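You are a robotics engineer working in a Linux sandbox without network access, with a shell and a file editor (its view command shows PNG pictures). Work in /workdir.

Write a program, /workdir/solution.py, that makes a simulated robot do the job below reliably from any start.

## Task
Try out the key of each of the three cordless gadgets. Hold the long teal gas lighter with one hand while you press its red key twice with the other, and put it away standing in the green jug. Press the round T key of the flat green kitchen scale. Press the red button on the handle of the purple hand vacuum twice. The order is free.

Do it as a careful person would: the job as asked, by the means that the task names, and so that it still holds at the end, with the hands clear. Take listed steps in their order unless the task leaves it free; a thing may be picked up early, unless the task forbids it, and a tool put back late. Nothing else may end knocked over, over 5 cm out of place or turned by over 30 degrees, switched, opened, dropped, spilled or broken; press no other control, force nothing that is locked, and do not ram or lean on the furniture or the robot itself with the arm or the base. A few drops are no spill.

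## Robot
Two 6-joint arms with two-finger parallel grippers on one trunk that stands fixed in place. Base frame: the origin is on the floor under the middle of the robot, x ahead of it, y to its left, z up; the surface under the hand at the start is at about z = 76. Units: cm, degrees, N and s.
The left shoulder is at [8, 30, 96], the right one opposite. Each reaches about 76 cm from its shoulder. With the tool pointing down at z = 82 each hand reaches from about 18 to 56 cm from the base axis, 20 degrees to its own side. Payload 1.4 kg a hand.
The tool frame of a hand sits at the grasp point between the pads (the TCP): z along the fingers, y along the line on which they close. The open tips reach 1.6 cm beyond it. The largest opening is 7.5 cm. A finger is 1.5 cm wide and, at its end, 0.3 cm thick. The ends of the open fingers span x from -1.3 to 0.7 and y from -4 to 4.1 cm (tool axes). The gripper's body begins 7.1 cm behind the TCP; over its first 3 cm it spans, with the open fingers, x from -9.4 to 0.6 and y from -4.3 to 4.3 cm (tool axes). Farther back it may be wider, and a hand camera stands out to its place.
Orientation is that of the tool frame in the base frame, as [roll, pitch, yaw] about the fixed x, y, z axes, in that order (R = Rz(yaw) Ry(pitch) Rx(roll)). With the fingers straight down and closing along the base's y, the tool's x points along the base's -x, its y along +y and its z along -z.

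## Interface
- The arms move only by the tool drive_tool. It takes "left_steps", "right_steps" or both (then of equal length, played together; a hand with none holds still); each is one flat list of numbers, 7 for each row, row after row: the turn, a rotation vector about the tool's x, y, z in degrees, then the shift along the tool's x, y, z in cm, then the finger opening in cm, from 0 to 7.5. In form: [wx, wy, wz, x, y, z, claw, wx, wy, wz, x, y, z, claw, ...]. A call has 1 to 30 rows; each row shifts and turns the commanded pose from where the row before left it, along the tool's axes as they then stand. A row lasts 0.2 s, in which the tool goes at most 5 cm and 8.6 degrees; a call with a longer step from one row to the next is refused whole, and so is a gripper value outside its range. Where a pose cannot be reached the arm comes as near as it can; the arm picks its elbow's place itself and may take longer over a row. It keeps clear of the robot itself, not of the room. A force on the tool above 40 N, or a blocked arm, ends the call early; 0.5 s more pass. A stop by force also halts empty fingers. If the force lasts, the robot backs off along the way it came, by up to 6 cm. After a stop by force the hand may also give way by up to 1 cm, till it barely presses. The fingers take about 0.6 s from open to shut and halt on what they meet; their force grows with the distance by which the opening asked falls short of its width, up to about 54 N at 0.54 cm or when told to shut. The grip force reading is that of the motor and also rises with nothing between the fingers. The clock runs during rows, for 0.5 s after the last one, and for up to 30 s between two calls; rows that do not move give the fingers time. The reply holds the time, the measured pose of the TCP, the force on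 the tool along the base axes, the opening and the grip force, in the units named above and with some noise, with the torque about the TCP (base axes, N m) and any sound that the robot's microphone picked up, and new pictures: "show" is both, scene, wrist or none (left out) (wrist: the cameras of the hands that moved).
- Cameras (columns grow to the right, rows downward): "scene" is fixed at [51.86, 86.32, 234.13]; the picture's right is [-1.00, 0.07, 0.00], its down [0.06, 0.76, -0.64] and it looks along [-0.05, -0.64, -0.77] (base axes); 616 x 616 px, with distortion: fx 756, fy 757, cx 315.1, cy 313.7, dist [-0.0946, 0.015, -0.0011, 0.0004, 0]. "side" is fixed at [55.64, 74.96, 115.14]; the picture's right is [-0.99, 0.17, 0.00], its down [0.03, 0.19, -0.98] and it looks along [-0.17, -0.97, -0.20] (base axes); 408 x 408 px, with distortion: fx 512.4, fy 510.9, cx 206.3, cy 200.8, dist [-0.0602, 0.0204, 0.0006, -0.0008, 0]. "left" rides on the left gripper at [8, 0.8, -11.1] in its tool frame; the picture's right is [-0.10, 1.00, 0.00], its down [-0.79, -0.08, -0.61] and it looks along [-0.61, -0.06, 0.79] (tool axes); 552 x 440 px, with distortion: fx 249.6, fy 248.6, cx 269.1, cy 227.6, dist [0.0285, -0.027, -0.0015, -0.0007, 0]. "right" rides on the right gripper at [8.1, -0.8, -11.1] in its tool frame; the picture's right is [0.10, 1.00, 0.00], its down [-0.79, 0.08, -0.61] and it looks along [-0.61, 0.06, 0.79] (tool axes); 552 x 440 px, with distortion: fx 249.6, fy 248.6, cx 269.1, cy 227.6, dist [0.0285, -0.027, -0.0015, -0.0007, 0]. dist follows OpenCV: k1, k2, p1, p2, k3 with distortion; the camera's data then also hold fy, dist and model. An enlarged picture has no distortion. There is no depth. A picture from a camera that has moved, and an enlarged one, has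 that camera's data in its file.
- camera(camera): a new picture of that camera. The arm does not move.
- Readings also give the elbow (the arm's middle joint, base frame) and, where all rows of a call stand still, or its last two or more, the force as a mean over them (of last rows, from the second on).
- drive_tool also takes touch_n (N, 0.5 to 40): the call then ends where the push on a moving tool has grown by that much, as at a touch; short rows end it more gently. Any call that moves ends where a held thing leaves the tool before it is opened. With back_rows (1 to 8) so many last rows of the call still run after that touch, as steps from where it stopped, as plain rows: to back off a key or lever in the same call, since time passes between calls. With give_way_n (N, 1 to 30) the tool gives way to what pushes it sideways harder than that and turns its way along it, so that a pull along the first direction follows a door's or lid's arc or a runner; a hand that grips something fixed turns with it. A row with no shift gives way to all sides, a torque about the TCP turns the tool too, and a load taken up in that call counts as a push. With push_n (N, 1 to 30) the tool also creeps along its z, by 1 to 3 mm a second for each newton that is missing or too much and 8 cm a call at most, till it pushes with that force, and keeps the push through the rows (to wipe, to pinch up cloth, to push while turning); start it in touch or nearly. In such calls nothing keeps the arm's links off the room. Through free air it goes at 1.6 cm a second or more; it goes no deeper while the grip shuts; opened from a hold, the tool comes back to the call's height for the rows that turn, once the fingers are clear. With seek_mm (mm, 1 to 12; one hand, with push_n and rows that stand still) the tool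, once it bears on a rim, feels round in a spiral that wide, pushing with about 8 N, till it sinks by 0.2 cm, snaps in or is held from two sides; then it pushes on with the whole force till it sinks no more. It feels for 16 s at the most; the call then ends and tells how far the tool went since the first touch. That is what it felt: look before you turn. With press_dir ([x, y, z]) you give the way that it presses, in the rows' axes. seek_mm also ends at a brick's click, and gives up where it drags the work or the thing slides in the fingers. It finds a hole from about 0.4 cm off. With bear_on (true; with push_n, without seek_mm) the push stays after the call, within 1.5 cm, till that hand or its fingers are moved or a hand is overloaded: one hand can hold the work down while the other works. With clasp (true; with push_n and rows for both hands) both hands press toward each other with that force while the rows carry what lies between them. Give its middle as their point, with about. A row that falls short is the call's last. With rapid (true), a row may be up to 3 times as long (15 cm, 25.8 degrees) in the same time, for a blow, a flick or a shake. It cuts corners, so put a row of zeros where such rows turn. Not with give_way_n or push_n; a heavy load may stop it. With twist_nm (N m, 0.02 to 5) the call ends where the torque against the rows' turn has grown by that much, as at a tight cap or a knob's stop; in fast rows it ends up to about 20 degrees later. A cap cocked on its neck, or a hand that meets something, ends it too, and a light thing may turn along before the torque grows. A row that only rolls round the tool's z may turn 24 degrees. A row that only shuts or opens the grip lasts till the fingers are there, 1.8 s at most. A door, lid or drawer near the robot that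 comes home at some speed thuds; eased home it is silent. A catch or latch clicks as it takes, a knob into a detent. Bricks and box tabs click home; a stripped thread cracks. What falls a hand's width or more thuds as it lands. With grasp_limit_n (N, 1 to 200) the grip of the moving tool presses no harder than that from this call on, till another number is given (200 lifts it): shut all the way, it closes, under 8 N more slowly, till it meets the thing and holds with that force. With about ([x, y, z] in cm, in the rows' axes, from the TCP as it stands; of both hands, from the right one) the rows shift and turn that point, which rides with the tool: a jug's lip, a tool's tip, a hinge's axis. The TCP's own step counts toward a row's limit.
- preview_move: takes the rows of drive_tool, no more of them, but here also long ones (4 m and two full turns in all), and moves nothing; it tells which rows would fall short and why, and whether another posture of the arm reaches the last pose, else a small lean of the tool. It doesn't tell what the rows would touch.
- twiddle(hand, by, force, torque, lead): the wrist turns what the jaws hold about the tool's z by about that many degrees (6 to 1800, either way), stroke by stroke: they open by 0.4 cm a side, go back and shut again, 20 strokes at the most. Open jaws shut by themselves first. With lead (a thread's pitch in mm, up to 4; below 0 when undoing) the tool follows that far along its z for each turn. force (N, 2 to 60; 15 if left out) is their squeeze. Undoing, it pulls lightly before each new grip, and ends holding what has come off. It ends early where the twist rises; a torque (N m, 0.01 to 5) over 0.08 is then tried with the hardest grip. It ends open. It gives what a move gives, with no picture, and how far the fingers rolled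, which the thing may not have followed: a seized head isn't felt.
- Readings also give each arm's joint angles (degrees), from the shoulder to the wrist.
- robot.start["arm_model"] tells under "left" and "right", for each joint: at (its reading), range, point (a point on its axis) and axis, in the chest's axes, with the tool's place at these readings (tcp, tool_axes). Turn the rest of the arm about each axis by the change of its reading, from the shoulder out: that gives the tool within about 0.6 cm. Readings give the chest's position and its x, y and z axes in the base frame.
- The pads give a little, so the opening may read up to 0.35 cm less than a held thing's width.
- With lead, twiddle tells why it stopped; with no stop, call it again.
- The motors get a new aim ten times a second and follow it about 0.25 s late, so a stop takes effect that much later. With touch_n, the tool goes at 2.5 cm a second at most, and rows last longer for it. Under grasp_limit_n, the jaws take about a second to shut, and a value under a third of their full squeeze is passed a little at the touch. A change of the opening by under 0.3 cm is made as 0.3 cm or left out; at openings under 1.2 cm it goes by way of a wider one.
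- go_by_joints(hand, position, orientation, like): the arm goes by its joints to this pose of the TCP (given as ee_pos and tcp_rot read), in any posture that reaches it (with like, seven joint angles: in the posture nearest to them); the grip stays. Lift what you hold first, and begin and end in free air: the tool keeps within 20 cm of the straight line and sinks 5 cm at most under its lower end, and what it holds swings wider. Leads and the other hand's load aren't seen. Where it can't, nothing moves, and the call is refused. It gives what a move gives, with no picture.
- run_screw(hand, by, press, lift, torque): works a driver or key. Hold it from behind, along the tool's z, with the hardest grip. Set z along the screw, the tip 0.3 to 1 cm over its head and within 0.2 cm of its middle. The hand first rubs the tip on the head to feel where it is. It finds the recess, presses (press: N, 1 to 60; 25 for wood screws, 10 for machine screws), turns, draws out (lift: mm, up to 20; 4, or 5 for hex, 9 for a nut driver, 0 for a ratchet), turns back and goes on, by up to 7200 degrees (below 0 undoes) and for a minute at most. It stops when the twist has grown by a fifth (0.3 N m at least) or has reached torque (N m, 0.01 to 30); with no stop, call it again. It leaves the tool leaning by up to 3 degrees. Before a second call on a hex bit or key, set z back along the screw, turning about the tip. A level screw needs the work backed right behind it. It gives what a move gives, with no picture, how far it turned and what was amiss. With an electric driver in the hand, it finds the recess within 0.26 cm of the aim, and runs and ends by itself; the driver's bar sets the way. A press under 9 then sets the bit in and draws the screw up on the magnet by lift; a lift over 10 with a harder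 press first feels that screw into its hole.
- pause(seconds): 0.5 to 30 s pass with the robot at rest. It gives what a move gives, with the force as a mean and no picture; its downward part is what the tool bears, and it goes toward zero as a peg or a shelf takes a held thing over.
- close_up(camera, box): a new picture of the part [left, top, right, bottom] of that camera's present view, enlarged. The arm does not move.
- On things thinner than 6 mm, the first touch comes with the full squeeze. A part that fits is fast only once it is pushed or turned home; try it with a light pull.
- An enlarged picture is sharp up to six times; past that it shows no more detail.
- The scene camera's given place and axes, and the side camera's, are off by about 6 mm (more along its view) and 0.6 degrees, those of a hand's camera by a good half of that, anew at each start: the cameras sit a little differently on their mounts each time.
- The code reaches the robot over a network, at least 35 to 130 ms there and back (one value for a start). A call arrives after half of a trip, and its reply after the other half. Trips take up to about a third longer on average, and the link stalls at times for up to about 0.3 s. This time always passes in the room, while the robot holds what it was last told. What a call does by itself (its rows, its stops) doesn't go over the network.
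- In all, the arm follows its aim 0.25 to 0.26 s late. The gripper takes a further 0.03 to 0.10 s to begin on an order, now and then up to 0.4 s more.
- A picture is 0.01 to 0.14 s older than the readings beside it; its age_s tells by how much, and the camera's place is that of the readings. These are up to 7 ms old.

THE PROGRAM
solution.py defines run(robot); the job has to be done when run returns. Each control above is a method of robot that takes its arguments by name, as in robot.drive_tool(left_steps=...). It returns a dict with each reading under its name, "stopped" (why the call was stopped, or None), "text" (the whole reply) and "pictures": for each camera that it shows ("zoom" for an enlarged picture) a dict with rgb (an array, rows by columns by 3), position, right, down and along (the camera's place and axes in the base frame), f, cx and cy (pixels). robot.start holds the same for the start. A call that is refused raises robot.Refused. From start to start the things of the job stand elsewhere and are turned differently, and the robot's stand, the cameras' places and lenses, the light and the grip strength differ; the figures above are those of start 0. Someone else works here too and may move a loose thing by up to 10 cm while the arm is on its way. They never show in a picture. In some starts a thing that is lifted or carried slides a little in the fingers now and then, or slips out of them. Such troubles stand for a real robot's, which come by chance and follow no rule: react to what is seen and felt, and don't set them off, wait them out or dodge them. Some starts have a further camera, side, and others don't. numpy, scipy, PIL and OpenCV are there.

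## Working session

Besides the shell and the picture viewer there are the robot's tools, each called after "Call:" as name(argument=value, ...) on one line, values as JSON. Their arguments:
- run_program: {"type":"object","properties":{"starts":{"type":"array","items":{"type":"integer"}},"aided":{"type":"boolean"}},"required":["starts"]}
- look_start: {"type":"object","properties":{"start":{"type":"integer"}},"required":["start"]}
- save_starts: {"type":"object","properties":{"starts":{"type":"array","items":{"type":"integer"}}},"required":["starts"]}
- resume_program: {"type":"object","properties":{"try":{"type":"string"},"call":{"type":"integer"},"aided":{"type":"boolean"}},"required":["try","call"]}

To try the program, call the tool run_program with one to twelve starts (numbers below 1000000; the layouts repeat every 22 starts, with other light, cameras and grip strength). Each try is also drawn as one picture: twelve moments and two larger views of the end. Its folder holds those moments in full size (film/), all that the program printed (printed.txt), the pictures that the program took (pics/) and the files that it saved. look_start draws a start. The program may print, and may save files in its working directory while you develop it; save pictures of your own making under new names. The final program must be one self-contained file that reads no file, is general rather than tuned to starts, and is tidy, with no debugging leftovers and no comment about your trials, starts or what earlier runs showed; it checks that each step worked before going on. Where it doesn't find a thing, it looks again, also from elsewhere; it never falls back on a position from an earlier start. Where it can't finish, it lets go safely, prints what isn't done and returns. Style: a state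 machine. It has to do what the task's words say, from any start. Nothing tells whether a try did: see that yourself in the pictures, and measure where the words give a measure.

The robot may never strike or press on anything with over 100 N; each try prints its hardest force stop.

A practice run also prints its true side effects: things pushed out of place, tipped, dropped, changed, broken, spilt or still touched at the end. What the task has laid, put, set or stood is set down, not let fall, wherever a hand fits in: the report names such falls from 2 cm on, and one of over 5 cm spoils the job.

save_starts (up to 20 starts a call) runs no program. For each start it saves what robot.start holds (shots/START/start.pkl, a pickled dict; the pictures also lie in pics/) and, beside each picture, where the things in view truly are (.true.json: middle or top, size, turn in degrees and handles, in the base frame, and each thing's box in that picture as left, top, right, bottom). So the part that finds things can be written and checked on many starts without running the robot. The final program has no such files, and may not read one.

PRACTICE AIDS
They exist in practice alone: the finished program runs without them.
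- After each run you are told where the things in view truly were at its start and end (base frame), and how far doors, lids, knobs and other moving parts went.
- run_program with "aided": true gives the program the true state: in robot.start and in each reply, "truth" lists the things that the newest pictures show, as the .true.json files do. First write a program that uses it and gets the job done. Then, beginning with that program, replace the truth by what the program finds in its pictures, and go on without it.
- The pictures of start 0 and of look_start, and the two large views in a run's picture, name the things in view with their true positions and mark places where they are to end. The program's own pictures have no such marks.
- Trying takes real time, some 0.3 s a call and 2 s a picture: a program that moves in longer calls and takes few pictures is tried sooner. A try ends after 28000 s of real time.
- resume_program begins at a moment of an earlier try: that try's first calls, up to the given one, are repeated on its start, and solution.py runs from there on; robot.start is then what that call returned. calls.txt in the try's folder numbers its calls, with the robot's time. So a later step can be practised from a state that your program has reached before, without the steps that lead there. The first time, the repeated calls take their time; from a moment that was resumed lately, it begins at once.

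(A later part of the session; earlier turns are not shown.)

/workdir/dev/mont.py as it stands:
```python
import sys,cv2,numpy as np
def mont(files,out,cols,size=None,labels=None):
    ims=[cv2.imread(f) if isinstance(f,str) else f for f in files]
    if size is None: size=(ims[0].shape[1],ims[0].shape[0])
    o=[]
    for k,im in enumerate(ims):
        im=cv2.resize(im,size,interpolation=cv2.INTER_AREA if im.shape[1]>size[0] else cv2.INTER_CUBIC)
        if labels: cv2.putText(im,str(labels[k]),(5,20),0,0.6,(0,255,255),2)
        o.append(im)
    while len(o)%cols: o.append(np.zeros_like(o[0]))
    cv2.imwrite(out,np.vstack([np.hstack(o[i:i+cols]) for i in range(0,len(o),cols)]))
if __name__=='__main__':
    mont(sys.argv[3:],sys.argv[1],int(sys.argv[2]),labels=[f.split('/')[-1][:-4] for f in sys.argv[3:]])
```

```bash
cd /workdir/dev; cat src/f_job.py
```

```text
# ---------------------------------------------------------------- the job

# Fingertip places and (bearing, tilt, roll) from which the hands look over the worktop.
SURVEY = {"left": [(38, 22, 102, -20, 10, 0), (40, 12, 110, -40, 25, 0), (44, 10, 104, -25, 25, 75),
                   (44, 8, 100, -75, 32, -20), (43, 10, 101, 5, 28, 25), (46, 4, 100, -30, 20, 0)],
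          "right": [(40, -30, 102, 0, 10, 0), (41, -42, 108, -22, 22, 0), (46, -32, 105, 0, 25, 80),
                    (46, -28, 101, 60, 32, 30), (46, -32, 102, -60, 28, -10), (46, -26, 103, 10, 20, -50)]}
RAISE = np.array([0, -20, -5, 15, 0, 0])                 # takes a hand up from where it starts
# Ways to take the lighter. lean: of the fingers toward its nozzle; slant: of the fingers away from the robot;
# side: 1 with the camera over the nozzle, else -1; back: the distance behind its key.
Grip = namedtuple("Grip", "lean slant side back")
WORKING_GRIPS = [Grip(lean, slant, 1, 2.5) for slant in (0, 5, 10) for lean in (30, 25, 20)]
SHIFTING_GRIPS = [Grip(lean, slant, side, back) for slant in (0, 10, 20, 30) for back in (2.5, -1.5)
                  for lean in (10, 0, -10, -20, -30, 20, 30) for side in (1, -1)]
NOZZLE_TIP = np.array([16.0, 0.0, -2.3])                 # in the lighter's axes
LIGHTER_BALLS = np.array([[x, 0, -2.3, 1.7] for x in (-6.5, -4, -1, 1.5)] + [[x, 0, -2.3, 0.6] for x in (5, 8, 11, 13.5, 15.5)])
IN_HAND = np.array([1.0, 1.0, 1.0, 10, 10, 10])          # how freely a fit may shift and turn the held lighter
JUG_DEPTH = 15.2
HOVER = 3.5


def body_points(thing, pose):
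    return pose.at(np.vstack([balls[:, :3] for _, balls in thing.parts]))


def finger_edge(key, R):
    """The point of the shut fingers' end that meets a key first, in tool axes."""
    return FINGERTIP + np.tanh(-5 * key.R[:, 2] @ R) * [0.4, 0.25, 0]


def fingertip_on(key, R, height):
    """The tool pose with axes R whose shut fingers are over the key's middle.

    The first 1.5 cm of the height go straight up from the key, the rest back along the fingers.
    """
    return Pose(key.at([0, 0, min(height, 1.5)]) - R @ (finger_edge(key, R) + [0, 0, max(height - 1.5, 0)]), R)


class Job:
    """The state machine. Each state is a method that returns the next state."""

    def __init__(self, robot):
        self.rig = Rig(robot)
        self.holder, self.presser = self.rig.right, self.rig.left
        self.worktop = None                              # points seen on the worktop
        self.poses = {}                                  # where the things lie, by name
        self.presses = {"vacuum": 2, "scale": 1, "lighter": 2}
        self.held = None                                 # the lighter's pose in the holder's tool axes
        self.stowed = False
        self.setbacks = []

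    def run(self):
        state = self.survey
        while state:
            try:
                state = state()
            except (Setback, self.rig.robot.Refused) as trouble:
                print("%s: %s" % (state.__name__, trouble))
                self.setbacks.append(state)
                state = None if state == self.finish else self.recover if len(self.setbacks) < 14 else self.finish
        for name, count in self.presses.items():
            if count > 0:
                print("Not done: the %s's key still needs %d press(es)." % (name, count))
        if not self.stowed:
            print("Not done: the lighter is not standing in the jug.")

    # ---- knowing where things are

    def remember(self, thing, pose):
        self.poses[thing.name] = pose
        self.rig.obstacles[thing.name] = [(pose.at(a), pose.at(b), radius) for a, b, radius in thing.bulk]

    def spot(self, thing, views):
        """Find a lying thing in the views, near its known place or else anywhere; tell whether that worked."""
        pose = self.poses.get(thing.name)
        if pose is not None:
            pose, agree = fit(thing, views, pose._replace(p=np.r_[pose.p[:2], self.rest_height(thing, pose)]), ON_WORKTOP)
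        if pose is None or not convincing(agree):
            pose = search(thing, views, self.rig.counter)
        if pose is not None:
            self.remember(thing, pose)
        return pose is not None

    def rest_height(self, thing, pose):
        return self.rig.counter + thing.rests[0 if pose.R[2, 2] > 0.7 else 1][1]

    def locate(self, thing, arm):
        """Look at a thing afresh: where it was, from two sides if need be, then all over the worktop."""
        for skip in range(2 if thing.name in self.poses else 0):
            q = self.rig.vantage(arm, body_points(thing, self.poses[thing.name]), skip=skip)
            if q is not None:
                self.rig.travel(arm, q)
                if self.spot(thing, [self.rig.look(arm)]):
                    return
        for looker in [a for a in (arm, self.rig.other(arm)) if not len(a.load)]:
            views = []
            for place in SURVEY[looker.hand]:
                q = self.rig.free_posture(looker, self.survey_pose(place), 1.0)
                if q is not None and self.rig.route(looker, q):
                    self.rig.travel(looker, q)
                    views.append(self.rig.look(looker))
                    if self.spot(thing, views[-2:]):
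                        return
            self.park(looker)
        raise Setback("the %s is not in sight" % thing.name)

    def survey_pose(self, place):
        return Pose(np.array(place[:3], float) + UP * (self.rig.left.tool.p[2] - 88.5), leaning(*place[3:]))

    def park(self, arm):
        q = np.r_[0, arm.home[1:4], 90, 0] + RAISE
        if np.abs(q - arm.q).max() > 3:
            self.rig.travel(arm, q)

    def front_edge(self, y):
        """The x at which the worktop begins, at this y."""
        nearest = np.argsort(np.abs(self.worktop[:, 1] - y))[:len(self.worktop) // 3]
        return np.percentile(self.worktop[nearest, 0], 2)

    # ---- states

    def survey(self):
        rig, views = self.rig, []
        if not self.setbacks:
            rig.drive({arm: arm.home + RAISE for arm in rig.arms})
        for places in zip(*[SURVEY[arm.hand] for arm in rig.arms]):
            rig.drive({arm: arm.solve(self.survey_pose(place), true=False) for arm, place in zip(rig.arms, places)})
            views += [rig.look(arm) for arm in rig.arms]
        self.worktop = calibrate(rig.arms, views)
        rig.counter = np.median(self.worktop[:, 2])
        for thing in THINGS:
            self.spot(thing, views)
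        return self.choose

    def choose(self):
        if self.worktop is None:
            return self.survey
        for thing in THINGS:
            if thing.name not in self.poses and self.setbacks.count(self.choose) < 2:
                self.locate(thing, self.holder)
        steps = [(self.presses["vacuum"] > 0 and self.held is None, self.try_vacuum),
                 (self.presses["scale"] > 0 and self.held is None, self.try_scale),
                 (not self.stowed and self.held is None, self.pick_up),
                 (self.presses["lighter"] > 0 and self.held is not None, self.try_lighter),
                 (self.held is not None, self.stow)]
        return next((state for due, state in steps if due and self.setbacks.count(state) < 5), self.finish)

    def try_vacuum(self):
        self.try_key(VACUUM)
        return self.choose

    def try_scale(self):
        self.try_key(SCALE)
        return self.choose

    def try_key(self, thing):
        """Press the key of a thing that lies on the worktop as often as is still due."""
        rig = self.rig
        if thing.name not in self.poses:
            self.locate(thing, self.holder)
        arm = min(rig.arms, key=lambda a: length(a.shoulder - self.poses[thing.name].p) - 6 * a.side)
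        self.park(rig.other(arm))
        rig.set_gap(arm, 0.0)
        planned = None
        for _ in range(6):
            key = self.poses[thing.name]
            if planned is None or length(key.p - planned.p) > 1.5:
                planned, (R, q) = key, self.plan_poke(arm, key)
                rig.travel(arm, q)
            rig.steer(arm, fingertip_on(key, R, HOVER))
            view = rig.look(arm)
            if not self.spot(thing, [view]):
                self.locate(thing, arm)
                planned = None
            elif length(self.poses[thing.name].p - planned.p) <= 1.5:
                key = self.measure_key(thing, view)
                self.press(thing, arm, R, lambda: key)
                if self.presses[thing.name] <= 0:
                    rig.steer(arm, fingertip_on(key, R, HOVER + 2))
                    return
                rig.steer(arm, fingertip_on(key, R, HOVER + 1.5))
        raise Setback("the %s keeps moving" % thing.name)

    def plan_poke(self, arm, key):
        """The most upright tool axes that can press a key from above, and a posture over it."""
        toward = bearing(key.p - arm.shoulder)
        for tilt, turn, roll in itertools.product(range(15, 66, 5), (0, 15, -15), (90 * arm.side, -90 * arm.side)):
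            R = leaning(toward + turn, tilt, roll)
            q = self.rig.free_posture(arm, fingertip_on(key, R, HOVER + 3), 1.0)
            if q is not None and q[2] > 25 and self.rig.free_posture(arm, fingertip_on(key, R, 0), -1.4, q) is not None:
                return R, q
        raise Setback("a key is out of reach")

    def measure_key(self, thing, view):
        """The key's pose, from an enlarged picture of it."""
        pose, key = self.poses[thing.name], thing._replace(parts=thing.parts[1:])
        pose = pose._replace(p=np.r_[pose.p[:2], self.rest_height(thing, pose)])
        zoom = self.rig.zoom(view, body_points(key, pose), 30)
        pose, agree = fit(key, [zoom], pose, np.array([1, 1, 0.1, 0.1, 0.1, 0.1]), (1.0, 0.4))
        if not convincing(agree):
            raise Setback("the %s's key is not plain to see" % thing.name)
        return pose

    def press(self, thing, arm, R, key, brace=None):
        """Press a key once from over it. key() tells its pose; brace is the arm that holds the thing."""
        heard = self.rig.clicks
        try:
            self.touch(arm, R, key, heard)
            self.push(arm, key, brace, heard)
        finally:
            self.presses[thing.name] -= self.rig.clicks - heard
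        if self.rig.clicks == heard:
            raise Setback("the %s's key did not click" % thing.name)

    def touch(self, arm, R, key, heard):
        """Set the fingertip on a key. The wrist aims and the shoulder lowers, so that the tip never bobs."""
        rig, used = self.rig, [1, 3, 4]
        rig.steer(arm, fingertip_on(key(), R, 0), raised=2.0)
        for _ in range(7):
            tip = arm.pose().at(finger_edge(key(), R))
            height = key().local(tip)[2]
            if height < 0.15 or rig.clicks > heard:
                return
            turn = np.zeros(6)
            turn[used] = np.linalg.solve(arm.levers(tip)[used].T, key().p - tip)
            rig.step(arm, arm.q + turn - arm.raising(np.clip(height - 0.4, 0, height / 2)), 0.15)

    def push(self, arm, key, brace, heard):
        """Wind the joints up for a growing force on the key till somewhat after it clicks, then lift off."""
        rig, force, limit = self.rig, 0.0, 28.0
        slack = {a: a.aim for a in (arm, brace) if a}
        while force < limit:
            off = key().local(arm.pose().at(finger_edge(key(), arm.pose().R)))
            if off[2] < -1.6 or length(off[:2]) > 1.0:
                break
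            if rig.clicks > heard:
                limit = min(limit, 1.4 * force + 2.5)
            force += 1.5 + 0.1 * force
            load = force * key().R[:, 2]
            rig.drive({a: slack[a] + a.windup(key().p, -load if a is arm else load) for a in slack}, 0.15)
        rig.drive(slack, 0.3, rest=0)
        rig.drive({arm: slack[arm] - arm.raising(3.0)}, 0.3)

    def pick_up(self):
        rig, arm = self.rig, self.holder
        self.park(self.presser)
        rig.set_gap(arm, 7.5)
        self.locate(JUG, arm)
        self.locate(LIGHTER, arm)
        rig.set_gap(arm, 5.5)
        for _ in range(4):
            seen = self.poses["lighter"]
            grip, q = self.plan_grip(seen, WORKING_GRIPS + SHIFTING_GRIPS)
            if grip is None:
                raise Setback("no way to take the lighter")
            rig.travel(arm, q)
            rig.steer(arm, self.grip_pose(seen, grip, 4.0))
            if not self.spot(LIGHTER, [rig.look(arm)]):
                raise Setback("the lighter is not where it was")
            lighter = self.poses["lighter"]
            if length(lighter.at([-4, 0, 0]) - seen.at([-4, 0, 0])) + length(lighter.p - seen.p) < 1.5:
                break
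        else:
            raise Setback("the lighter keeps moving")
        for height in (2.5, 1.2, 0.3):
            rig.steer(arm, self.grip_pose(lighter, grip, height))
        rig.settle(arm, self.grip_pose(lighter, grip, 0))
        rig.set_gap(arm, 3.6)
        rig.set_gap(arm, 0.0)
        if not 1.8 < arm.gap < 3.4:
            raise Setback("the fingers did not close on the lighter's handle")
        self.hold(arm.pose().inverse() @ lighter)
        for height in (2.0, 4.0):
            rig.steer(arm, self.grip_pose(lighter, grip, height))
        self.check_hold([rig.look(arm)])
        return self.choose if grip in WORKING_GRIPS else self.shift

    def grip_pose(self, lighter, grip, height):
        along = heading(bearing(lighter.R[:, 0]))
        slant = np.copysign(grip.slant, np.cross(lighter.p - self.holder.shoulder, along)[2])
        axes = frame(rot(-slant * along) @ UP, along)
        R = axes @ frame(rot([0, -grip.lean, 0]) @ -UP, np.array([grip.side, 0.0, 0.0]))
        middle = np.r_[lighter.at([-grip.back, 0, -2.3])[:2], self.rig.counter + 1.5]
        return Pose(middle + (0.65 + grip.slant / 35) * axes[:, 2] + height * UP, R)

    def plan_grip(self, lighter, grips):
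        """The first of the grips that the holder can make, and a posture over it."""
        for grip in grips:
            q = self.rig.free_posture(self.holder, self.grip_pose(lighter, grip, 0), 0.0, ignore=["lighter"])
            if q is not None:
                q = self.rig.free_posture(self.holder, self.grip_pose(lighter, grip, 6), 0.0, q)
            if q is not None:
                return grip, q
        return None, None

    def hold(self, held):
        """Note how the lighter lies in the holder's fingers, or with None that it is let go."""
        self.held = held
        self.holder.load = np.zeros((0, 4)) if held is None else np.c_[held.at(LIGHTER_BALLS[:, :3]), LIGHTER_BALLS[:, 3]]
        self.rig.obstacles.pop("lighter", None)

    def carried(self):
        return self.holder.pose() @ self.held

    def check_hold(self, views):
        """See how the lighter lies in the fingers now."""
        if self.holder.gap < 0.5:
            raise Setback("the lighter slipped out")
        pose, agree = fit(LIGHTER, views, self.carried(), IN_HAND)
        if not convincing(agree):
            raise Setback("the held lighter is not plain to see")
        self.hold(self.holder.pose().inverse() @ pose)

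    def shift(self):
        """Lay the lighter where it can be taken with a grip that leaves its key free."""
        self.lay_down(lambda lighter: self.plan_grip(lighter, WORKING_GRIPS[:1])[0] is not None)
        return self.choose

    def plan_laying(self, suits):
        arm, now = self.holder, self.carried()
        roll = min((0, 90, -90), key=lambda r: -(self.poses["lighter"].R @ rot([-r, 0, 0]))[2, 2])
        places = []
        for y, inward, yaw in itertools.product(range(-42, -5, 3), (4, 6, 8), (85, 70, 100, -85, -70, -100)):
            R = rot([0, 0, yaw]) @ rot([roll, 0, 0])
            lighter = Pose(np.array([self.front_edge(y) + inward, y, self.rig.counter + dict(LIGHTER.rests)[roll]]), R)
            balls = lighter.at(LIGHTER_BALLS[:, :3])
            if balls[-1, 0] > self.front_edge(y) and length(balls - self.poses.get("scale", Pose(0, np.eye(3))).at([6, 4, 0])).min() > 11:
                places.append((length(lighter.p - now.p) + 0.15 * length(rotvec(R @ now.R.T)), lighter))
        for _, lighter in sorted(places, key=lambda p: p[0]):
            goal = lighter @ self.held.inverse()
            q = self.rig.free_posture(arm, goal.shifted(0.8 * UP), 0.0)
            q = None if q is None else self.rig.free_posture(arm, goal.shifted(4 * UP), 1.0, q)
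            if q is not None and self.rig.route(arm, q):
                load, arm.load = arm.load, np.zeros((0, 4))
                good, arm.load = suits(lighter.shifted([1.0, 0, 0])) and suits(lighter.shifted([0, -1.5, 0])), load
                if good:
                    return lighter, goal, q
        raise Setback("no place to lay the lighter")

    def lay_down(self, suits):
        rig, arm = self.rig, self.holder
        lighter, goal, q = self.plan_laying(suits)
        rig.travel(arm, q, 0.5)
        self.check_hold([rig.look(arm)])
        goal = goal.shifted(lighter.at([-2.5, 0, 0]) - (goal @ self.held).at([-2.5, 0, 0]))
        for height in (2.0, 0.8, 0.0):
            rig.steer(arm, goal.shifted(height * UP))
        self.hold(None)
        rig.set_gap(arm, 5.5)
        self.remember(LIGHTER, lighter)
        rig.steer(arm, goal.shifted(4 * UP))

    def plan_showing(self):
        """A posture that holds the lighter out to the presser, the presser's tool axes in the lighter's, and its posture."""
        rig, holder, presser = self.rig, self.holder, self.presser
        y, now = holder.shoulder[1] / 2, holder.q
        try:
            for room, inward, yaw, roll in itertools.product((2.0, 1.0), (8, 5, 3), (90, 70, 110, 45, 135, 20, 160), (10, 20, 35, 60)):
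                R = rot([0, 0, yaw]) @ rot([-roll, 0, 0])
                lighter = Pose(np.array([self.front_edge(y) + inward, y, rig.counter + 8.5]), R)
                holder.q = rig.free_posture(holder, lighter @ self.held.inverse(), 1.0, ignore=["arm"])
                for lean, around, side in itertools.product((50, 45, 55, 60), (0, 25, -25), (1, -1)) if holder.q is not None else ():
                    poke = rot([0, 0, around]) @ frame(rot([0, lean, 0]) @ -UP, np.array([0.0, side, 0.0]))
                    q = rig.free_posture(presser, fingertip_on(lighter, R @ poke, HOVER + 2), 0.3)
                    low = None if q is None else presser.solve(fingertip_on(lighter, R @ poke, 0), q, margin=8)
                    if low is not None and self.hand_room(low) >= room:
                        return holder.q, poke, q
        finally:
            holder.q = now
        raise Setback("no way to bring both hands to the lighter's key")

    def hand_room(self, q):
        """The room between the holder and the presser at posture q, the presser's fingertips aside."""
        (a, ra), (b, rb) = self.presser.balls(q), self.holder.balls(self.holder.q, False)
        return (length(a[:, None] - b) - ra[:, None] - rb).min()

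    def try_lighter(self):
        rig, holder, presser = self.rig, self.holder, self.presser
        rig.set_gap(presser, 0.0)
        shown, poke, q = self.plan_showing()
        if np.abs(shown - holder.q).max() > 5:
            self.park(presser)
            rig.travel(holder, shown, 0.5)
        self.check_hold([rig.look(holder)])
        rig.travel(presser, q)
        for _ in range(5):
            before = self.carried()
            rig.steer(presser, fingertip_on(before, before.R @ poke, HOVER))
            views = [rig.look(arm) for arm in rig.arms]
            self.check_hold(views)
            if length(self.carried().p - before.p) < 1.0:
                aim = self.sight_key(views[0])
                self.press(LIGHTER, presser, self.carried().R @ poke, lambda: self.carried().shifted(aim), holder)
                rig.steer(presser, fingertip_on(self.carried(), self.carried().R @ poke, HOVER + 2))
            if self.presses["lighter"] <= 0:
                return self.choose
        raise Setback("the lighter keeps sliding")

    def sight_key(self, view):
        """By how much the presser's own camera sees the held lighter's key off its supposed place."""
        supposed = self.carried()
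        zoom = self.rig.zoom(view, supposed.at([[3, 0, -2], [-2, 0, -1]]), 25)
        pose, agree = fit(LIGHTER, [view, zoom], supposed, np.array([0.4, 0.4, 0.4, 2, 2, 2]), (1.2, 0.5))
        if agree[1, 0] < 20:
            raise Setback("the lighter's key is not plain to see")
        return pose.p - supposed.p

    def stowing_pose(self, plan, depth):
        """The tool pose that has the nozzle's tip so deep in the jug, with the lighter through the middle of its mouth."""
        toward, lean = plan
        lean = min(np.radians(lean), np.arctan2(2.2, max(depth, 1e-3)))
        down = heading(toward) * np.sin(lean) - UP * np.cos(lean)
        fingers = self.held.R[2] * [0, 1, 1]
        R = frame(down, heading(toward)) @ frame([1, 0, 0], fingers).T
        return Pose(self.poses["jug"].p + down * depth / np.cos(lean) - R @ NOZZLE_TIP, R) @ self.held.inverse()

    def plan_stowing(self):
        arm = self.holder
        toward = bearing(self.poses["jug"].p - arm.shoulder)
        for lean, turn in itertools.product((8, 16, 24, 32, 40, 0), (0, 15, -15, 30, -30, 45, -45)):
            plan, load = (toward + turn, lean), arm.load
            entry = q = self.rig.free_posture(arm, self.stowing_pose(plan, -4), 0.5, ignore=["arm"])
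            arm.load = np.zeros((0, 4))
            for depth in (0, 5, 10, JUG_DEPTH):
                q = None if q is None or q[2] < 18 else self.rig.free_posture(arm, self.stowing_pose(plan, depth), -1.0, q, ["arm"])
            arm.load = load
            if q is not None:
                return plan, entry
        raise Setback("no way to put the lighter into the jug")

    def stow(self):
        rig, holder, watcher = self.rig, self.holder, self.presser
        self.park(watcher)
        for _ in range(4):
            jug, (plan, entry) = self.poses["jug"], self.plan_stowing()
            rig.travel(holder, entry, 0.5)
            q = rig.vantage(watcher, jug.at([[0, 0, 0], [0, 0, -6], [0, 0, 20]]), nearest=40)
            if q is None:
                raise Setback("no place from which to watch the jug")
            rig.travel(watcher, q)
            view = rig.look(watcher)
            self.check_hold([view, rig.look(holder), rig.zoom(view, body_points(LIGHTER, self.carried()), 20)])
            if not self.spot(JUG, [view]):
                self.locate(JUG, watcher)
            if length(self.poses["jug"].p - jug.p) < 1.5:
                break
        else:
            raise Setback("the jug keeps moving")
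        self.remember(JUG, jug)
        for depth in (-3, -1, 2, 5, 8, 11, 13, 14.5, JUG_DEPTH):
            rig.steer(holder, self.stowing_pose(plan, depth))
        lighter, tool = self.carried(), holder.pose()
        self.hold(None)
        for gap in (holder.gap + 0.6, holder.gap + 1.6, holder.gap + 2.8, 7.5):
            rig.set_gap(holder, gap)
        for back in (4, 8):
            rig.steer(holder, tool.nudged([0, 0, -back, 0, 0, 0]))
        self.remember(LIGHTER, lighter)
        self.stowed = True
        return self.choose

    def recover(self):
        raise KeyboardInterrupt

    def finish(self):
        for arm in self.rig.arms:
            self.park(arm)


def run(robot):
    Job(robot).run()
```

```bash
cd /workdir/dev; cat mk.py harness.py; cat S.py; cat sim.py; ls; ls ..; ls ../runs 2>/dev/null
```

```text
import glob,sys
def source(): return ''.join(open(f).read() for f in sorted(glob.glob('/workdir/dev/src/[a-y]_*.py')))
if __name__=='__main__':
    s=source()
    for f in sys.argv[1:]: s+='\n\n'+open('/workdir/dev/'+f).read()
    open('/workdir/solution.py','w').write(s.rstrip('\n')+'\n')
import pickle, time, traceback
np.set_printoptions(precision=2, suppress=True, linewidth=200)
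LOG=[]; TR=[]
def tr(*a): TR.append('[%d] '%(len(LOG)-1)+' '.join(str(x) for x in a))
def strip(r):
    r=dict(r)
    if 'pictures' in r: r['pictures']={k:{a:b for a,b in p.items() if a!='rgb'} for k,p in r['pictures'].items()}
    return r
TRUTH={}
def see(r):
    t=r.get('truth') or []; t=t['things'] if isinstance(t,dict) else t
    for x in t: TRUTH[x['name']]=x
class Spy:
    def __init__(s,r): s.r=r; s.start=r.start; s.Refused=r.Refused; LOG.append(('start',{},strip(r.start),None)); see(r.start); s.rig=None
    def __getattr__(s,n):
        f=getattr(s.r,n)
        def g(**k):
            r=f(**k); LOG.append((n,k,strip(r),None)); see(r); s.last=r
            ex=[l for l in r['text'].split('\n') if n=='drive_tool' and l and not l.startswith(('time','left_','right_','chest','left joints','right joints'))]
            if ex or r.get('stopped'): tr('  !',r.get('stopped'),ex)
            return r
        return g
_run=run
def run(robot):
    try: _run(Spy(robot))
    except BaseException: tr(traceback.format_exc()); print(traceback.format_exc()[-600:])
    finally:
        pickle.dump(LOG,open('log.pkl','wb')); open('trace.txt','w').write('\n'.join(TR)+'\n')

# ---- traces
def _truth(name):
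    T=TRUTH
    try:
        if name=='lighter': t=T['lighter trigger']; return np.array(t['centre'])-np.array(t['axis'])*(0.4+t['now']), (T['gas lighter']['yaw'],T['gas lighter']['tilt'])
        if name=='vacuum': return np.array(T['hand vacuum power button']['centre'])+[0,0,.2], T['hand vacuum']['yaw']+180
        if name=='scale': return np.array(T['kitchen scale tare button']['centre'])+[0,0,.1], T['kitchen scale']['yaw']+90
        if name=='jug': y=T['jug']['yaw']; return np.array(T['jug']['centre'])+8*UP+2.35*heading(y), (y+360)%360-180
    except KeyError: pass
    return None,None
def _cmp(name,pose):
    p,y=_truth(name)
    return '%s %s yaw %.0f up %s'%(name,pose.p,bearing(pose.R[:,0]),pose.R[:,2])+('' if p is None else ' | err %s true %s'%(pose.p-p,y))
def _wrap(cls,name,before=None,after=None):
    if not hasattr(cls,name): return
    f=getattr(cls,name)
    def g(s,*a,**k):
        if before: before(s,*a,**k)
        r=f(s,*a,**k)
        if after: after(s,r,*a,**k)
        return r
    g.__name__=name; setattr(cls,name,g)
def _now(): return next(l[2]['time'] for l in LOG[::-1] if 'time' in l[2])
for _n in 'survey try_vacuum try_scale pick_up shift try_lighter stow recover finish verify'.split():
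    _wrap(Job,_n,before=lambda s,_n=_n: tr('== %s t=%.0f'%(_n,_now())))
_wrap(Job,'remember',after=lambda s,r,th,pose: tr('  at',_cmp(th.name,pose)))
_wrap(Job,'measure_key',after=lambda s,r,th,*a: tr('  key',_cmp(th.name,r)))
_wrap(Job,'check_hold',after=lambda s,r,*a,**k: tr('  hold',s.held.p,rotvec(s.held.R@rot([180,0,0])),'gap',s.holder.gap,_cmp('lighter',s.carried())))
_wrap(Job,'sight_key',after=lambda s,r,*a: tr('  sight',r))
_wrap(Job,'push',before=lambda *a: tr('   push'))
_wrap(Job,'plan_grip',after=lambda s,r,l,g: len(g)>1 and tr('  grip',r[0]))
_wrap(Job,'press',before=lambda s,th,arm,R,key,*a: setattr(s.rig,'dbg',(arm,key)),after=lambda s,*a: setattr(s.rig,'dbg',None))
def _dbg(s,r,*a,**k):
    if getattr(s,'dbg',None):
        arm,key=s.dbg; L=LOG[-1][2]
        tr('    off',(arm.pose().p-fingertip_on(key(),arm.pose().R,0).p)@key().R,'F',L[arm.hand+'_contact_force'],'key',key().p,'clicks',s.clicks)
_wrap(Rig,'drive',after=_dbg)
_fit=fit
def fit(thing,views,*a,**k):
    r=_fit(thing,views,*a,**k)
    import sys
    if sys._getframe(1).f_code.co_name!='search': tr('    fit',thing.name,len(views),r[1].astype(int).tolist())
    return r
_print=print
def print(*a): tr('PRINT',*a); _print(*a)
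import sys,pickle,glob,json,time
sys.path.insert(0,'/workdir/dev')
import mk
open('/tmp/solsrc.py','w').write(mk.source())
__name__,_n="S",__name__
exec(compile(mk.source(),'/tmp/solsrc.py','exec'))
from mont import mont
np.set_printoptions(precision=2, suppress=True, linewidth=200)
def load(i):
    s=pickle.load(open(f'/workdir/shots/{i}/start.pkl','rb')); T={}
    for f in glob.glob(f'/workdir/shots/{i}/pics/*.true.json'):
        for t in json.load(open(f))['things']: T.setdefault(t['name'],t)
    return s,T
def getlog(run):
    d=sorted(glob.glob(f'/workdir/runs/{run}'))[-1]; L=pickle.load(open(d+'/log.pkl','rb'))
    F={}
    for i,(n,k,r,_) in enumerate(L):
        for c,p in r.get('pictures',{}).items():
            if c not in F: F[c]=sorted(f for f in glob.glob(f'{d}/pics/*.png') if (('zoom' in f) if c=='zoom' else f.endswith(c+'.png') and 'zoom' not in f))
            p['rgb']=cv2.imread(F[c].pop(0))[...,::-1].copy()
    return L
class Replay:
    class Refused(Exception): pass
    def __init__(s,L): s.L=L; s.start=L[0][2]; s.i=0
    def __getattr__(s,n):
        def g(**k):
            s.i+=1
            if s.i>=len(s.L) or s.L[s.i][0]!=n: raise KeyboardInterrupt('replay diverged at %d'%s.i)
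            return s.L[s.i][2]
        return g
def viewsof(L,arms,upto=None):
    V={}; q={}
    for i,(n,k,r,_) in enumerate(L[:upto]):
        for a in arms:
            a.note(r)
        for c,p in r.get('pictures',{}).items():
            h=k['camera'] if c=='zoom' else c
            if h in HANDS and i: a=arms[HANDS.index(h)]; V[i]=View(p,a,arms)
    return V
def bgr(v): return v.rgb[...,::-1].copy()

def calibrated(run):
    "log, arms, views, counter; cached"
    import os
    L=getlog(run); arms=[Arm(L[0][2],h) for h in HANDS]; V=viewsof(L,arms); f='/tmp/cal_%s.pkl'%run
    if not os.path.exists(f): z=calibrate(arms,list(V.values())[:12]); pickle.dump((z,[(a.offset,a.mount,a.shift) for a in arms]),open(f,'wb'))
    z,c=pickle.load(open(f,'rb'))
    for a,x in zip(arms,c): a.offset,a.mount,a.shift=x
    for v in V.values(): v.place()
    return L,arms,V,np.median(z[:,2])
def runs(pre): return [(d.split('/')[-1],int(d.split('start')[1])) for d in sorted(glob.glob('/workdir/runs/'+pre+'*'))]

def truepose(T,thing):
    if thing is LIGHTER: return Pose(np.array(T['lighter trigger']['centre'])+[0,0,.4],rot([0,0,T['gas lighter']['yaw']]))
    if thing is VACUUM: return Pose(np.array(T['hand vacuum power button']['centre'])+[0,0,.2],rot([0,0,85]))
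    if thing is SCALE: return Pose(np.array(T['kitchen scale tare button']['centre'])+[0,0,.1],rot([0,0,-5]))
    y=T['jug']['yaw']; return Pose(np.array(T['jug']['centre'])+8*UP+2.35*heading(y),rot([0,0,y+180]))
def draw(v,thing,pose,im=None):
    im=bgr(v) if im is None else im
    for c,b in thing.parts:
        P=pose.at(b[:,:3])
        if v.camera.local(P)[:,2].min()<3: continue
        P=(P[:,None]+b[:,3,None,None]*(np.c_[AROUND,0*AROUND[:,0]]@v.camera.R.T)).reshape(-1,3)
        cv2.polylines(im,[cv2.convexHull(np.int32(np.clip(v.pixels(P),-3000,3000)*8))],True,(0,255,255),1,cv2.LINE_AA,3)
    return im
def truthat(L,i):
    T={}
    for l in L[:i+1]:
        t=l[2].get('truth') or []
        for x in (t['things'] if isinstance(t,dict) else t): T[x['name']]=x
    return T
def truelighter(T):
    t=T['lighter trigger']; up=-np.array(t['axis']); g=T['gas lighter']; x=np.array(g['centre'])-t['centre']; x=x-(x@up)*up
    return Pose(np.array(t['centre'])+(.4+t['now'])*up,frame(up,x if abs(up[2])<.5 else heading(g['yaw'])))
def grid(ims,n=2,f='m1.png',size=(552,440)):
    ims=[cv2.resize(i,size) for i in ims]; ims+=[ims[0]*0]*(-len(ims)%n)
    cv2.imwrite('/workdir/dev/'+f,np.vstack([np.hstack(ims[k:k+n]) for k in range(0,len(ims),n)]))
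"kinematic dry run of the planners on true layouts"
from S import *
class Fake:
    Refused=KeyError
    def __init__(s,st): s.start=st
def mkjob(i):
    s,T=load(i); j=Job(Fake(s)); r=j.rig; r.counter=76
    for th in THINGS: j.remember(th,truepose(T,th))
    ex=T['kitchen scale']['centre'][0]-8.5; ys=np.random.RandomState(0).uniform(-60,20,600)
    j.worktop=np.c_[ex+(ys-5)*.087+np.random.RandomState(1).uniform(0.3,25,600),ys,76+0*ys]
    for a in r.arms: a.q=a.aim=np.r_[0,a.home[1:4],90,0]+RAISE
    return j,T
if __name__=='__main__':
  for i in map(int,sys.argv[1:]) if sys.argv[1:] else range(22):
    j,T=mkjob(i); r=j.rig; o=[]; t=time.time(); H=j.holder
    if i==0: print([[a.solve(j.survey_pose(p)) is not None for p in SURVEY[a.hand]] for a in r.arms])
    try:
        for th,a in((VACUUM,r.right),(SCALE,r.left)):
            a.asked_gap=0; R,q=j.plan_poke(a,j.poses[th.name]); o.append('%s t%.0f r%s'%(th.name[0],np.degrees(np.arccos(-R[2,2])),len(r.route(a,q) or [])))
        H.asked_gap=5.5
        for k in range(2):
            g,q=j.plan_grip(j.poses['lighter'],WORKING_GRIPS+SHIFTING_GRIPS); o.append(g)
            P=j.grip_pose(j.poses['lighter'],g,0); j.hold(P.inverse()@j.poses['lighter']); H.q=q; H.asked_gap=2.4
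            if g in WORKING_GRIPS: break
            l,goal,q=j.plan_laying(lambda l:j.plan_grip(l,WORKING_GRIPS[:1])[0] is not None); o.append('lay%s%.0f'%(l.p[:2].round(),bearing(l.R[:,0]))); j.hold(None); j.remember(LIGHTER,l); H.asked_gap=5.5
        sh,poke,q=j.plan_showing(); n=len(r.route(H,sh) or []); H.q=sh; c=j.carried(); o.append('show x%.0f yaw%.0f nx%.2f poke%s r%d,%d'%(c.p[0],bearing(c.R[:,0]),c.R[0,2],poke[:,2].round(1),n,len(r.route(r.left,q) or [])))
        plan,e=j.plan_stowing(); n=len(r.route(H,e) or []); H.q=e; o.append('stow %.0f %d r%d'%(plan[0]-bearing(j.poses['jug'].p-H.shoulder),plan[1],n))
        q=r.vantage(r.left,j.poses['jug'].at([[0,0,0],[0,0,-6],[0,0,20]]),nearest=40); o.append(None if q is None else r.left.pose(q).p.round())
    except Exception as e: o.append(repr(e))
    print(i,*o,'%.0fs'%(time.time()-t))
S.py
ba.py
ba11.pkl
ba21.pkl
ba8.pkl
e1.py
e2.py
e3.py
e4.py
err0.py
fitm.py
harness.py
ik1.py
ik2.py
ik3.py
lay.py
lib0.py
m1.png
m2.png
meas.py
mk.py
mont.py
runs
sag.py
sag2.py
sag3.py
shots
sim.py
sph.py
src
stiff.py
summ.py
t1.py
t10.py
t11.py
t12.py
t13.py
t14.py
t15.py
t16.py
t17.py
t18.py
t19.py
t2.py
t20.py
t21.py
t22.py
t3.py
t4.py
t5.py
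t6.py
t7.py
t8.py
t9.py
tcal.py
v.py
x1.py
x2.py
x3.py
dev
pics
runs
shots
solution.py
start0
003_start6
004_start4
005_start4
006_start11
006_start21
006_start8
007_start0
007_start10
007_start14
007_start27
007_start3
007_start31
008_start17
009_start17
010_start17
011_start17
012_start0
012_start1
012_start20
012_start9
```

```bash
cd /workdir; ls runs/011_start17 runs/011_start17/film; cat runs/011_start17/trace.txt | cut -c1-210 | head -150
```

```text
runs/011_start17:
calls.txt
film
film.png
log.pkl
pics
printed.txt
solution.py
trace.txt

runs/011_start17/film:
00_0s.png
01_20s.png
02_47s.png
03_66s.png
04_84s.png
05_107s.png
06_133s.png
07_159s.png
08_187s.png
09_222s.png
10_261s.png
11_302s.png
[0] == survey t=0
[31]   at vacuum [ 61.16 -22.88  91.66] yaw 81 up [0.01 0.   1.  ] | err [-0.14  0.12  0.26] true 85.0
[31]   at scale [42.63  4.46 77.68] yaw -5 up [ 0. -0.  1.] | err [ 0.13 -0.04  0.18] true -5.0
[31]   at lighter [ 48.42 -22.56  80.1 ] yaw 80 up [ 0. -0.  1.] | err [ 0.12 -0.06  0.3 ] true (80.0, 0)
[31]   at jug [ 58.37 -50.36  91.91] yaw -105 up [-0. -0.  1.] | err [-0.53  0.23 -0.09] true -110.0
[31] == try_vacuum t=36
[37]     fit vacuum 1 [[13, 24], [24, 24]]
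[37]   at vacuum [ 61.85 -22.79  91.6 ] yaw 64 up [0.01 0.   1.  ] | err [0.55 0.21 0.2 ] true 85.0
[38]     fit vacuum 1 [[24, 24]]
[38]   key vacuum [ 61.78 -22.73  91.52] yaw 64 up [0.01 0.   1.  ] | err [0.48 0.27 0.12] true 85.0
[39]     off [0.05 0.17 1.58] F [4.0, 0.5, 0.3] key [ 61.78 -22.73  91.52] clicks 0
[40]     off [ 0.16 -0.01  0.7 ] F [-5.1, 0.0, -1.3] key [ 61.78 -22.73  91.52] clicks 0
[41]     off [ 0.09 -0.11  0.65] F [0.9, -0.8, 1.4] key [ 61.78 -22.73  91.52] clicks 0
[42]     off [ 0.02 -0.    0.13] F [1.2, 0.3, 1.3] key [ 61.78 -22.73  91.52] clicks 0
[42]    push
[43]   ! None ['heard: click']
[43]     off [-0.05  0.03  0.03] F [0.0, -0.4, 2.6] key [ 61.78 -22.73  91.52] clicks 1
[44]     off [-0.08  0.08 -0.17] F [0.9, -0.1, 3.7] key [ 61.78 -22.73  91.52] clicks 1
[45]     off [-0.09  0.08 -0.35] F [-10.2, -1.3, 1.1] key [ 61.78 -22.73  91.52] clicks 1
[46]     off [-0.1  -0.04  0.1 ] F [-1.5, -0.9, 1.5] key [ 61.78 -22.73  91.52] clicks 1
[47]     off [-0.    0.    1.59] F [5.8, 0.3, 0.9] key [ 61.78 -22.73  91.52] clicks 1
[51]     fit vacuum 1 [[15, 24], [24, 24]]
[51]   at vacuum [ 62.04 -22.8   91.58] yaw 64 up [0.01 0.   1.  ] | err [0.74 0.2  0.18] true 85.0
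[52]     fit vacuum 1 [[24, 24]]
[52]   key vacuum [ 61.96 -22.74  91.51] yaw 64 up [0.01 0.   1.  ] | err [0.66 0.26 0.11] true 85.0
[53]     off [-0.12  0.05  1.51] F [-5.4, -1.0, -3.8] key [ 61.96 -22.74  91.51] clicks 1
[54]     off [ 0.05 -0.18  1.15] F [-5.4, -1.3, -1.1] key [ 61.96 -22.74  91.51] clicks 1
[55]     off [ 0.1  -0.11  0.59] F [-4.3, -1.4, -0.8] key [ 61.96 -22.74  91.51] clicks 1
[56]     off [-0.04  0.07  0.1 ] F [-6.1, -1.6, -1.8] key [ 61.96 -22.74  91.51] clicks 1
[56]    push
[57]   ! None ['heard: click']
[57]     off [-0.04  0.07 -0.03] F [-0.1, -1.2, 3.0] key [ 61.96 -22.74  91.51] clicks 2
[58]     off [-0.03  0.06 -0.21] F [5.5, 0.9, 5.7] key [ 61.96 -22.74  91.51] clicks 2
[59]     off [-0.01  0.07 -0.3 ] F [0.4, -0.5, 6.1] key [ 61.96 -22.74  91.51] clicks 2
[60]     off [-0.01  0.05 -0.07] F [2.3, 1.7, 2.0] key [ 61.96 -22.74  91.51] clicks 2
[61]     off [0.01 0.04 1.61] F [7.6, 1.9, 1.0] key [ 61.96 -22.74  91.51] clicks 2
[62] == try_scale t=88
[68]     fit scale 1 [[14, 14], [24, 24]]
[68]   at scale [42.49  4.18 77.54] yaw -5 up [ 0. -0.  1.] | err [-0.01 -0.32  0.04] true -5.0
[69]     fit scale 1 [[24, 24]]
[69]   key scale [42.5   4.17 77.62] yaw -5 up [ 0. -0.  1.] | err [ 0.   -0.33  0.12] true -5.0
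[70]     off [ 0.67 -0.41  1.81] F [0.1, -0.2, 1.7] key [42.5   4.17 77.62] clicks 2
[71]     off [ 0.14 -0.03  0.71] F [-2.7, 2.7, 0.8] key [42.5   4.17 77.62] clicks 2
[72]     off [ 0.13 -0.03  0.32] F [-1.1, 1.1, 1.9] key [42.5   4.17 77.62] clicks 2
[73]     off [ 0.05 -0.    0.02] F [-2.8, 3.3, 1.8] key [42.5   4.17 77.62] clicks 2
[73]    push
[74]     off [ 0.04 -0.03  0.02] F [-0.9, 1.3, 2.6] key [42.5   4.17 77.62] clicks 2
[75]   ! None ['heard: click']
[75]     off [ 0.02 -0.02 -0.12] F [-0.6, 0.6, 4.8] key [42.5   4.17 77.62] clicks 3
[76]     off [-0.01 -0.03 -0.23] F [0.2, -0.3, 5.1] key [42.5   4.17 77.62] clicks 3
[77]     off [-0.03 -0.05 -0.27] F [-1.3, 0.7, 6.5] key [42.5   4.17 77.62] clicks 3
[78]     off [ 0.02 -0.03 -0.13] F [-3.1, 2.7, 1.6] key [42.5   4.17 77.62] clicks 3
[79]     off [ 0.6  -0.44  1.71] F [2.4, -1.4, -1.4] key [42.5   4.17 77.62] clicks 3
[80] == pick_up t=118
[85]     fit jug 1 [[18, 18]]
[85]   at jug [ 58.61 -50.64  92.04] yaw -107 up [-0. -0.  1.] | err [-0.3  -0.05  0.04] true -110.0
[88]     fit lighter 1 [[24, 24], [24, 24]]
[88]   at lighter [ 48.38 -22.34  79.95] yaw 80 up [ 0. -0.  1.] | err [0.08 0.16 0.15] true (80.0, 0)
[89]   grip Grip(lean=30, slant=0, side=1, back=2.5)
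[93]     fit lighter 1 [[24, 24], [24, 24]]
[93]   at lighter [ 48.38 -22.42  79.84] yaw 80 up [ 0.   -0.01  1.  ] | err [0.08 0.08 0.04] true (80.0, 0)
[103]     fit lighter 1 [[12, 12], [24, 24]]
[103]   hold [2.87 0.   0.05] [  0.27 -27.77  -2.07] gap 2.34 lighter [ 48.34 -22.49  83.63] yaw 82 up [-0.01 -0.03  1.  ] | err [0.24 0.11 0.03] true (80.0, 0)
[103] == try_lighter t=155
[109]     fit lighter 1 [[12, 12], [21, 24]]
[109]   hold [ 2.51 -0.09  0.94] [ -0.25 -23.13   0.85] gap 2.34 lighter [ 50.17 -15.42  83.34] yaw 72 up [-0.83  0.22  0.52] | err [ 0.88 -0.07 -0.57] true (65.0, 58)
[115]     fit lighter 2 [[16, 27], [41, 47]]
[115]   hold [ 3.29  0.02 -0.45] [ -3.45 -34.13   1.78] gap 2.34 lighter [ 48.97 -14.92  84.26] yaw 62 up [-0.78  0.41  0.48] | err [-0.33  0.43  0.36] true (65.0, 58)
[120]     fit lighter 2 [[20, 21], [41, 48]]
[120]   hold [ 3.24  0.04 -0.24] [ -3.58 -34.62  -4.18] gap 2.34 lighter [ 49.13 -14.87  84.17] yaw 64 up [-0.79  0.42  0.45] | err [-0.16  0.48  0.26] true (65.0, 58)
[121]     fit lighter 2 [[24, 26], [48, 48]]
[121]   sight [ 0.57 -0.76  0.18]
[122]     off [-0.15 -2.15  0.74] F [-4.1, 3.8, 1.6] key [ 49.73 -15.63  84.33] clicks 3
[123]     off [-0.11 -0.55  0.03] F [-2.8, 3.2, 1.8] key [ 49.73 -15.63  84.33] clicks 3
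[123]    push
[124]     off [-0.11 -0.46 -0.07] F [-4.5, 3.0, 3.7] key [ 49.73 -15.63  84.33] clicks 3
[125]     off [-0.12 -0.52 -0.1 ] F [-3.0, 2.1, 1.7] key [ 49.74 -15.62  84.34] clicks 3
[126]     off [-0.16 -0.44 -0.24] F [-5.6, 3.9, 3.9] key [ 49.72 -15.53  84.4 ] clicks 3
[127]     off [-0.16 -0.4  -0.43] F [-6.6, 4.6, 5.0] key [ 49.68 -15.45  84.45] clicks 3
[128]     off [-0.19 -0.43 -0.59] F [-8.4, 4.9, 4.5] key [ 49.55 -15.34  84.36] clicks 3
[129]   ! None ['heard: click']
[129]     off [-0.13 -0.45 -0.78] F [-10.3, 5.9, 5.4] key [ 49.53 -15.24  84.45] clicks 4
[130]     off [-0.12 -0.36 -0.92] F [-9.1, 4.9, 6.9] key [ 49.51 -15.18  84.5 ] clicks 4
[131]     off [-0.07 -0.45 -1.06] F [-11.6, 6.6, 7.9] key [ 49.45 -15.08  84.48] clicks 4
[132]     off [-0.15 -0.36 -1.24] F [-12.8, 6.6, 8.9] key [ 49.43 -14.93  84.59] clicks 4
[133]     off [-0.15 -0.67 -0.08] F [-1.2, 1.6, 1.0] key [ 49.61 -15.65  84.11] clicks 4
[134]     off [-0.39 -2.03  0.43] F [2.8, -1.9, -1.9] key [ 49.62 -15.65  84.12] clicks 4
[140]     fit lighter 2 [[24, 26], [42, 48]]
[140]   hold [ 3.19  0.02 -0.27] [  1.29 -35.52  -0.43] gap 2.34 lighter [ 49.02 -14.93  83.93] yaw 63 up [-0.73  0.42  0.54] | err [-0.17  0.42  0.32] true (65.0, 58)
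[141]     fit lighter 2 [[24, 24], [48, 48]]
[141]   sight [ 0.57 -0.91  0.2 ]
[142]     off [-0.08 -2.08  0.72] F [-5.3, 3.4, 2.0] key [ 49.59 -15.84  84.13] clicks 4
[143]     off [-0.2  -0.19  0.25] F [-4.2, 3.9, 1.8] key [ 49.65 -15.83  84.18] clicks 4
[144]     off [-0.03  0.08  0.06] F [-2.7, 2.4, 0.6] key [ 49.65 -15.83  84.18] clicks 4
[144]    push
[145]     off [ 0.07  0.09 -0.03] F [-4.6, 3.0, 2.3] key [ 49.63 -15.83  84.14] clicks 4
[146]     off [ 0.16  0.13 -0.14] F [-5.0, 4.3, 2.6] key [ 49.64 -15.83  84.18] clicks 4
[147]     off [ 0.2   0.2  -0.26] F [-7.2, 4.3, 3.9] key [ 49.67 -15.83  84.22] clicks 4
[148]     off [ 0.24  0.17 -0.39] F [-3.8, 4.2, 4.7] key [ 49.67 -15.8   84.28] clicks 4
[149]   ! None ['heard: click']
[149]     off [ 0.28  0.23 -0.59] F [-4.1, 4.0, 4.9] key [ 49.67 -15.77  84.33] clicks 5
[150]     off [ 0.24  0.21 -0.76] F [-7.6, 5.6, 6.5] key [ 49.6  -15.65  84.31] clicks 5
[151]     off [ 0.2   0.26 -0.95] F [-6.9, 3.4, 7.9] key [ 49.6  -15.54  84.45] clicks 5
[152]     off [ 0.17  0.27 -1.02] F [-11.5, 7.5, 8.7] key [ 49.57 -15.47  84.45] clicks 5
[153]     off [ 0.03 -0.05 -0.14] F [-1.4, 1.7, 2.0] key [ 49.57 -15.85  83.98] clicks 5
[154]     off [-0.2  -1.31  0.49] F [-0.2, 0.9, -0.3] key [ 49.57 -15.85  83.98] clicks 5
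[155] == stow t=234
[165]     fit lighter 3 [[13, 24], [25, 42]]
[165]   hold [2.82 0.06 0.35] [ -0.38 -32.8    0.17] gap 2.34 lighter [ 54.27 -48.91 111.35] yaw -6 up [-0.92  0.38 -0.08] | err [ 0.34 -0.06  0.17] true (-4.0, 93)
[165]     fit jug 1 [[6, 6]]
[168]     fit jug 1 [[19, 19]]
[168]   at jug [ 59.77 -52.44  92.24] yaw -89 up [ 0. -0.  1.] | err [ 0.86 -1.84  0.24] true -110.0
[175]     fit lighter 3 [[32, 48], [51, 72]]
[175]   hold [ 1.59  0.18 -0.11] [  4.68 -34.87  -1.94] gap 2.34 lighter [ 54.79 -50.33 112.53] yaw -47 up [-0.88  0.45 -0.15] | err [0.55 0.01 1.36] true (-28.0, 95)
[175]     fit jug 1 [[21, 21]]
[175]   at jug [ 59.13 -51.7   92.21] yaw -107 up [ 0. -0.  1.] | err [ 0.23 -1.11  0.21] true -110.0
[175]   at jug [ 59.77 -52.44  92.24] yaw -89 up [ 0. -0.  1.] | err [ 0.86 -1.84  0.24] true -110.0
[190]   at lighter [ 57.95 -51.49  93.35] yaw -24 up [-0.86  0.49 -0.17] | err [ 2.69 -1.26  1.96] true (-12.0, 106)
[190] == finish t=293
```

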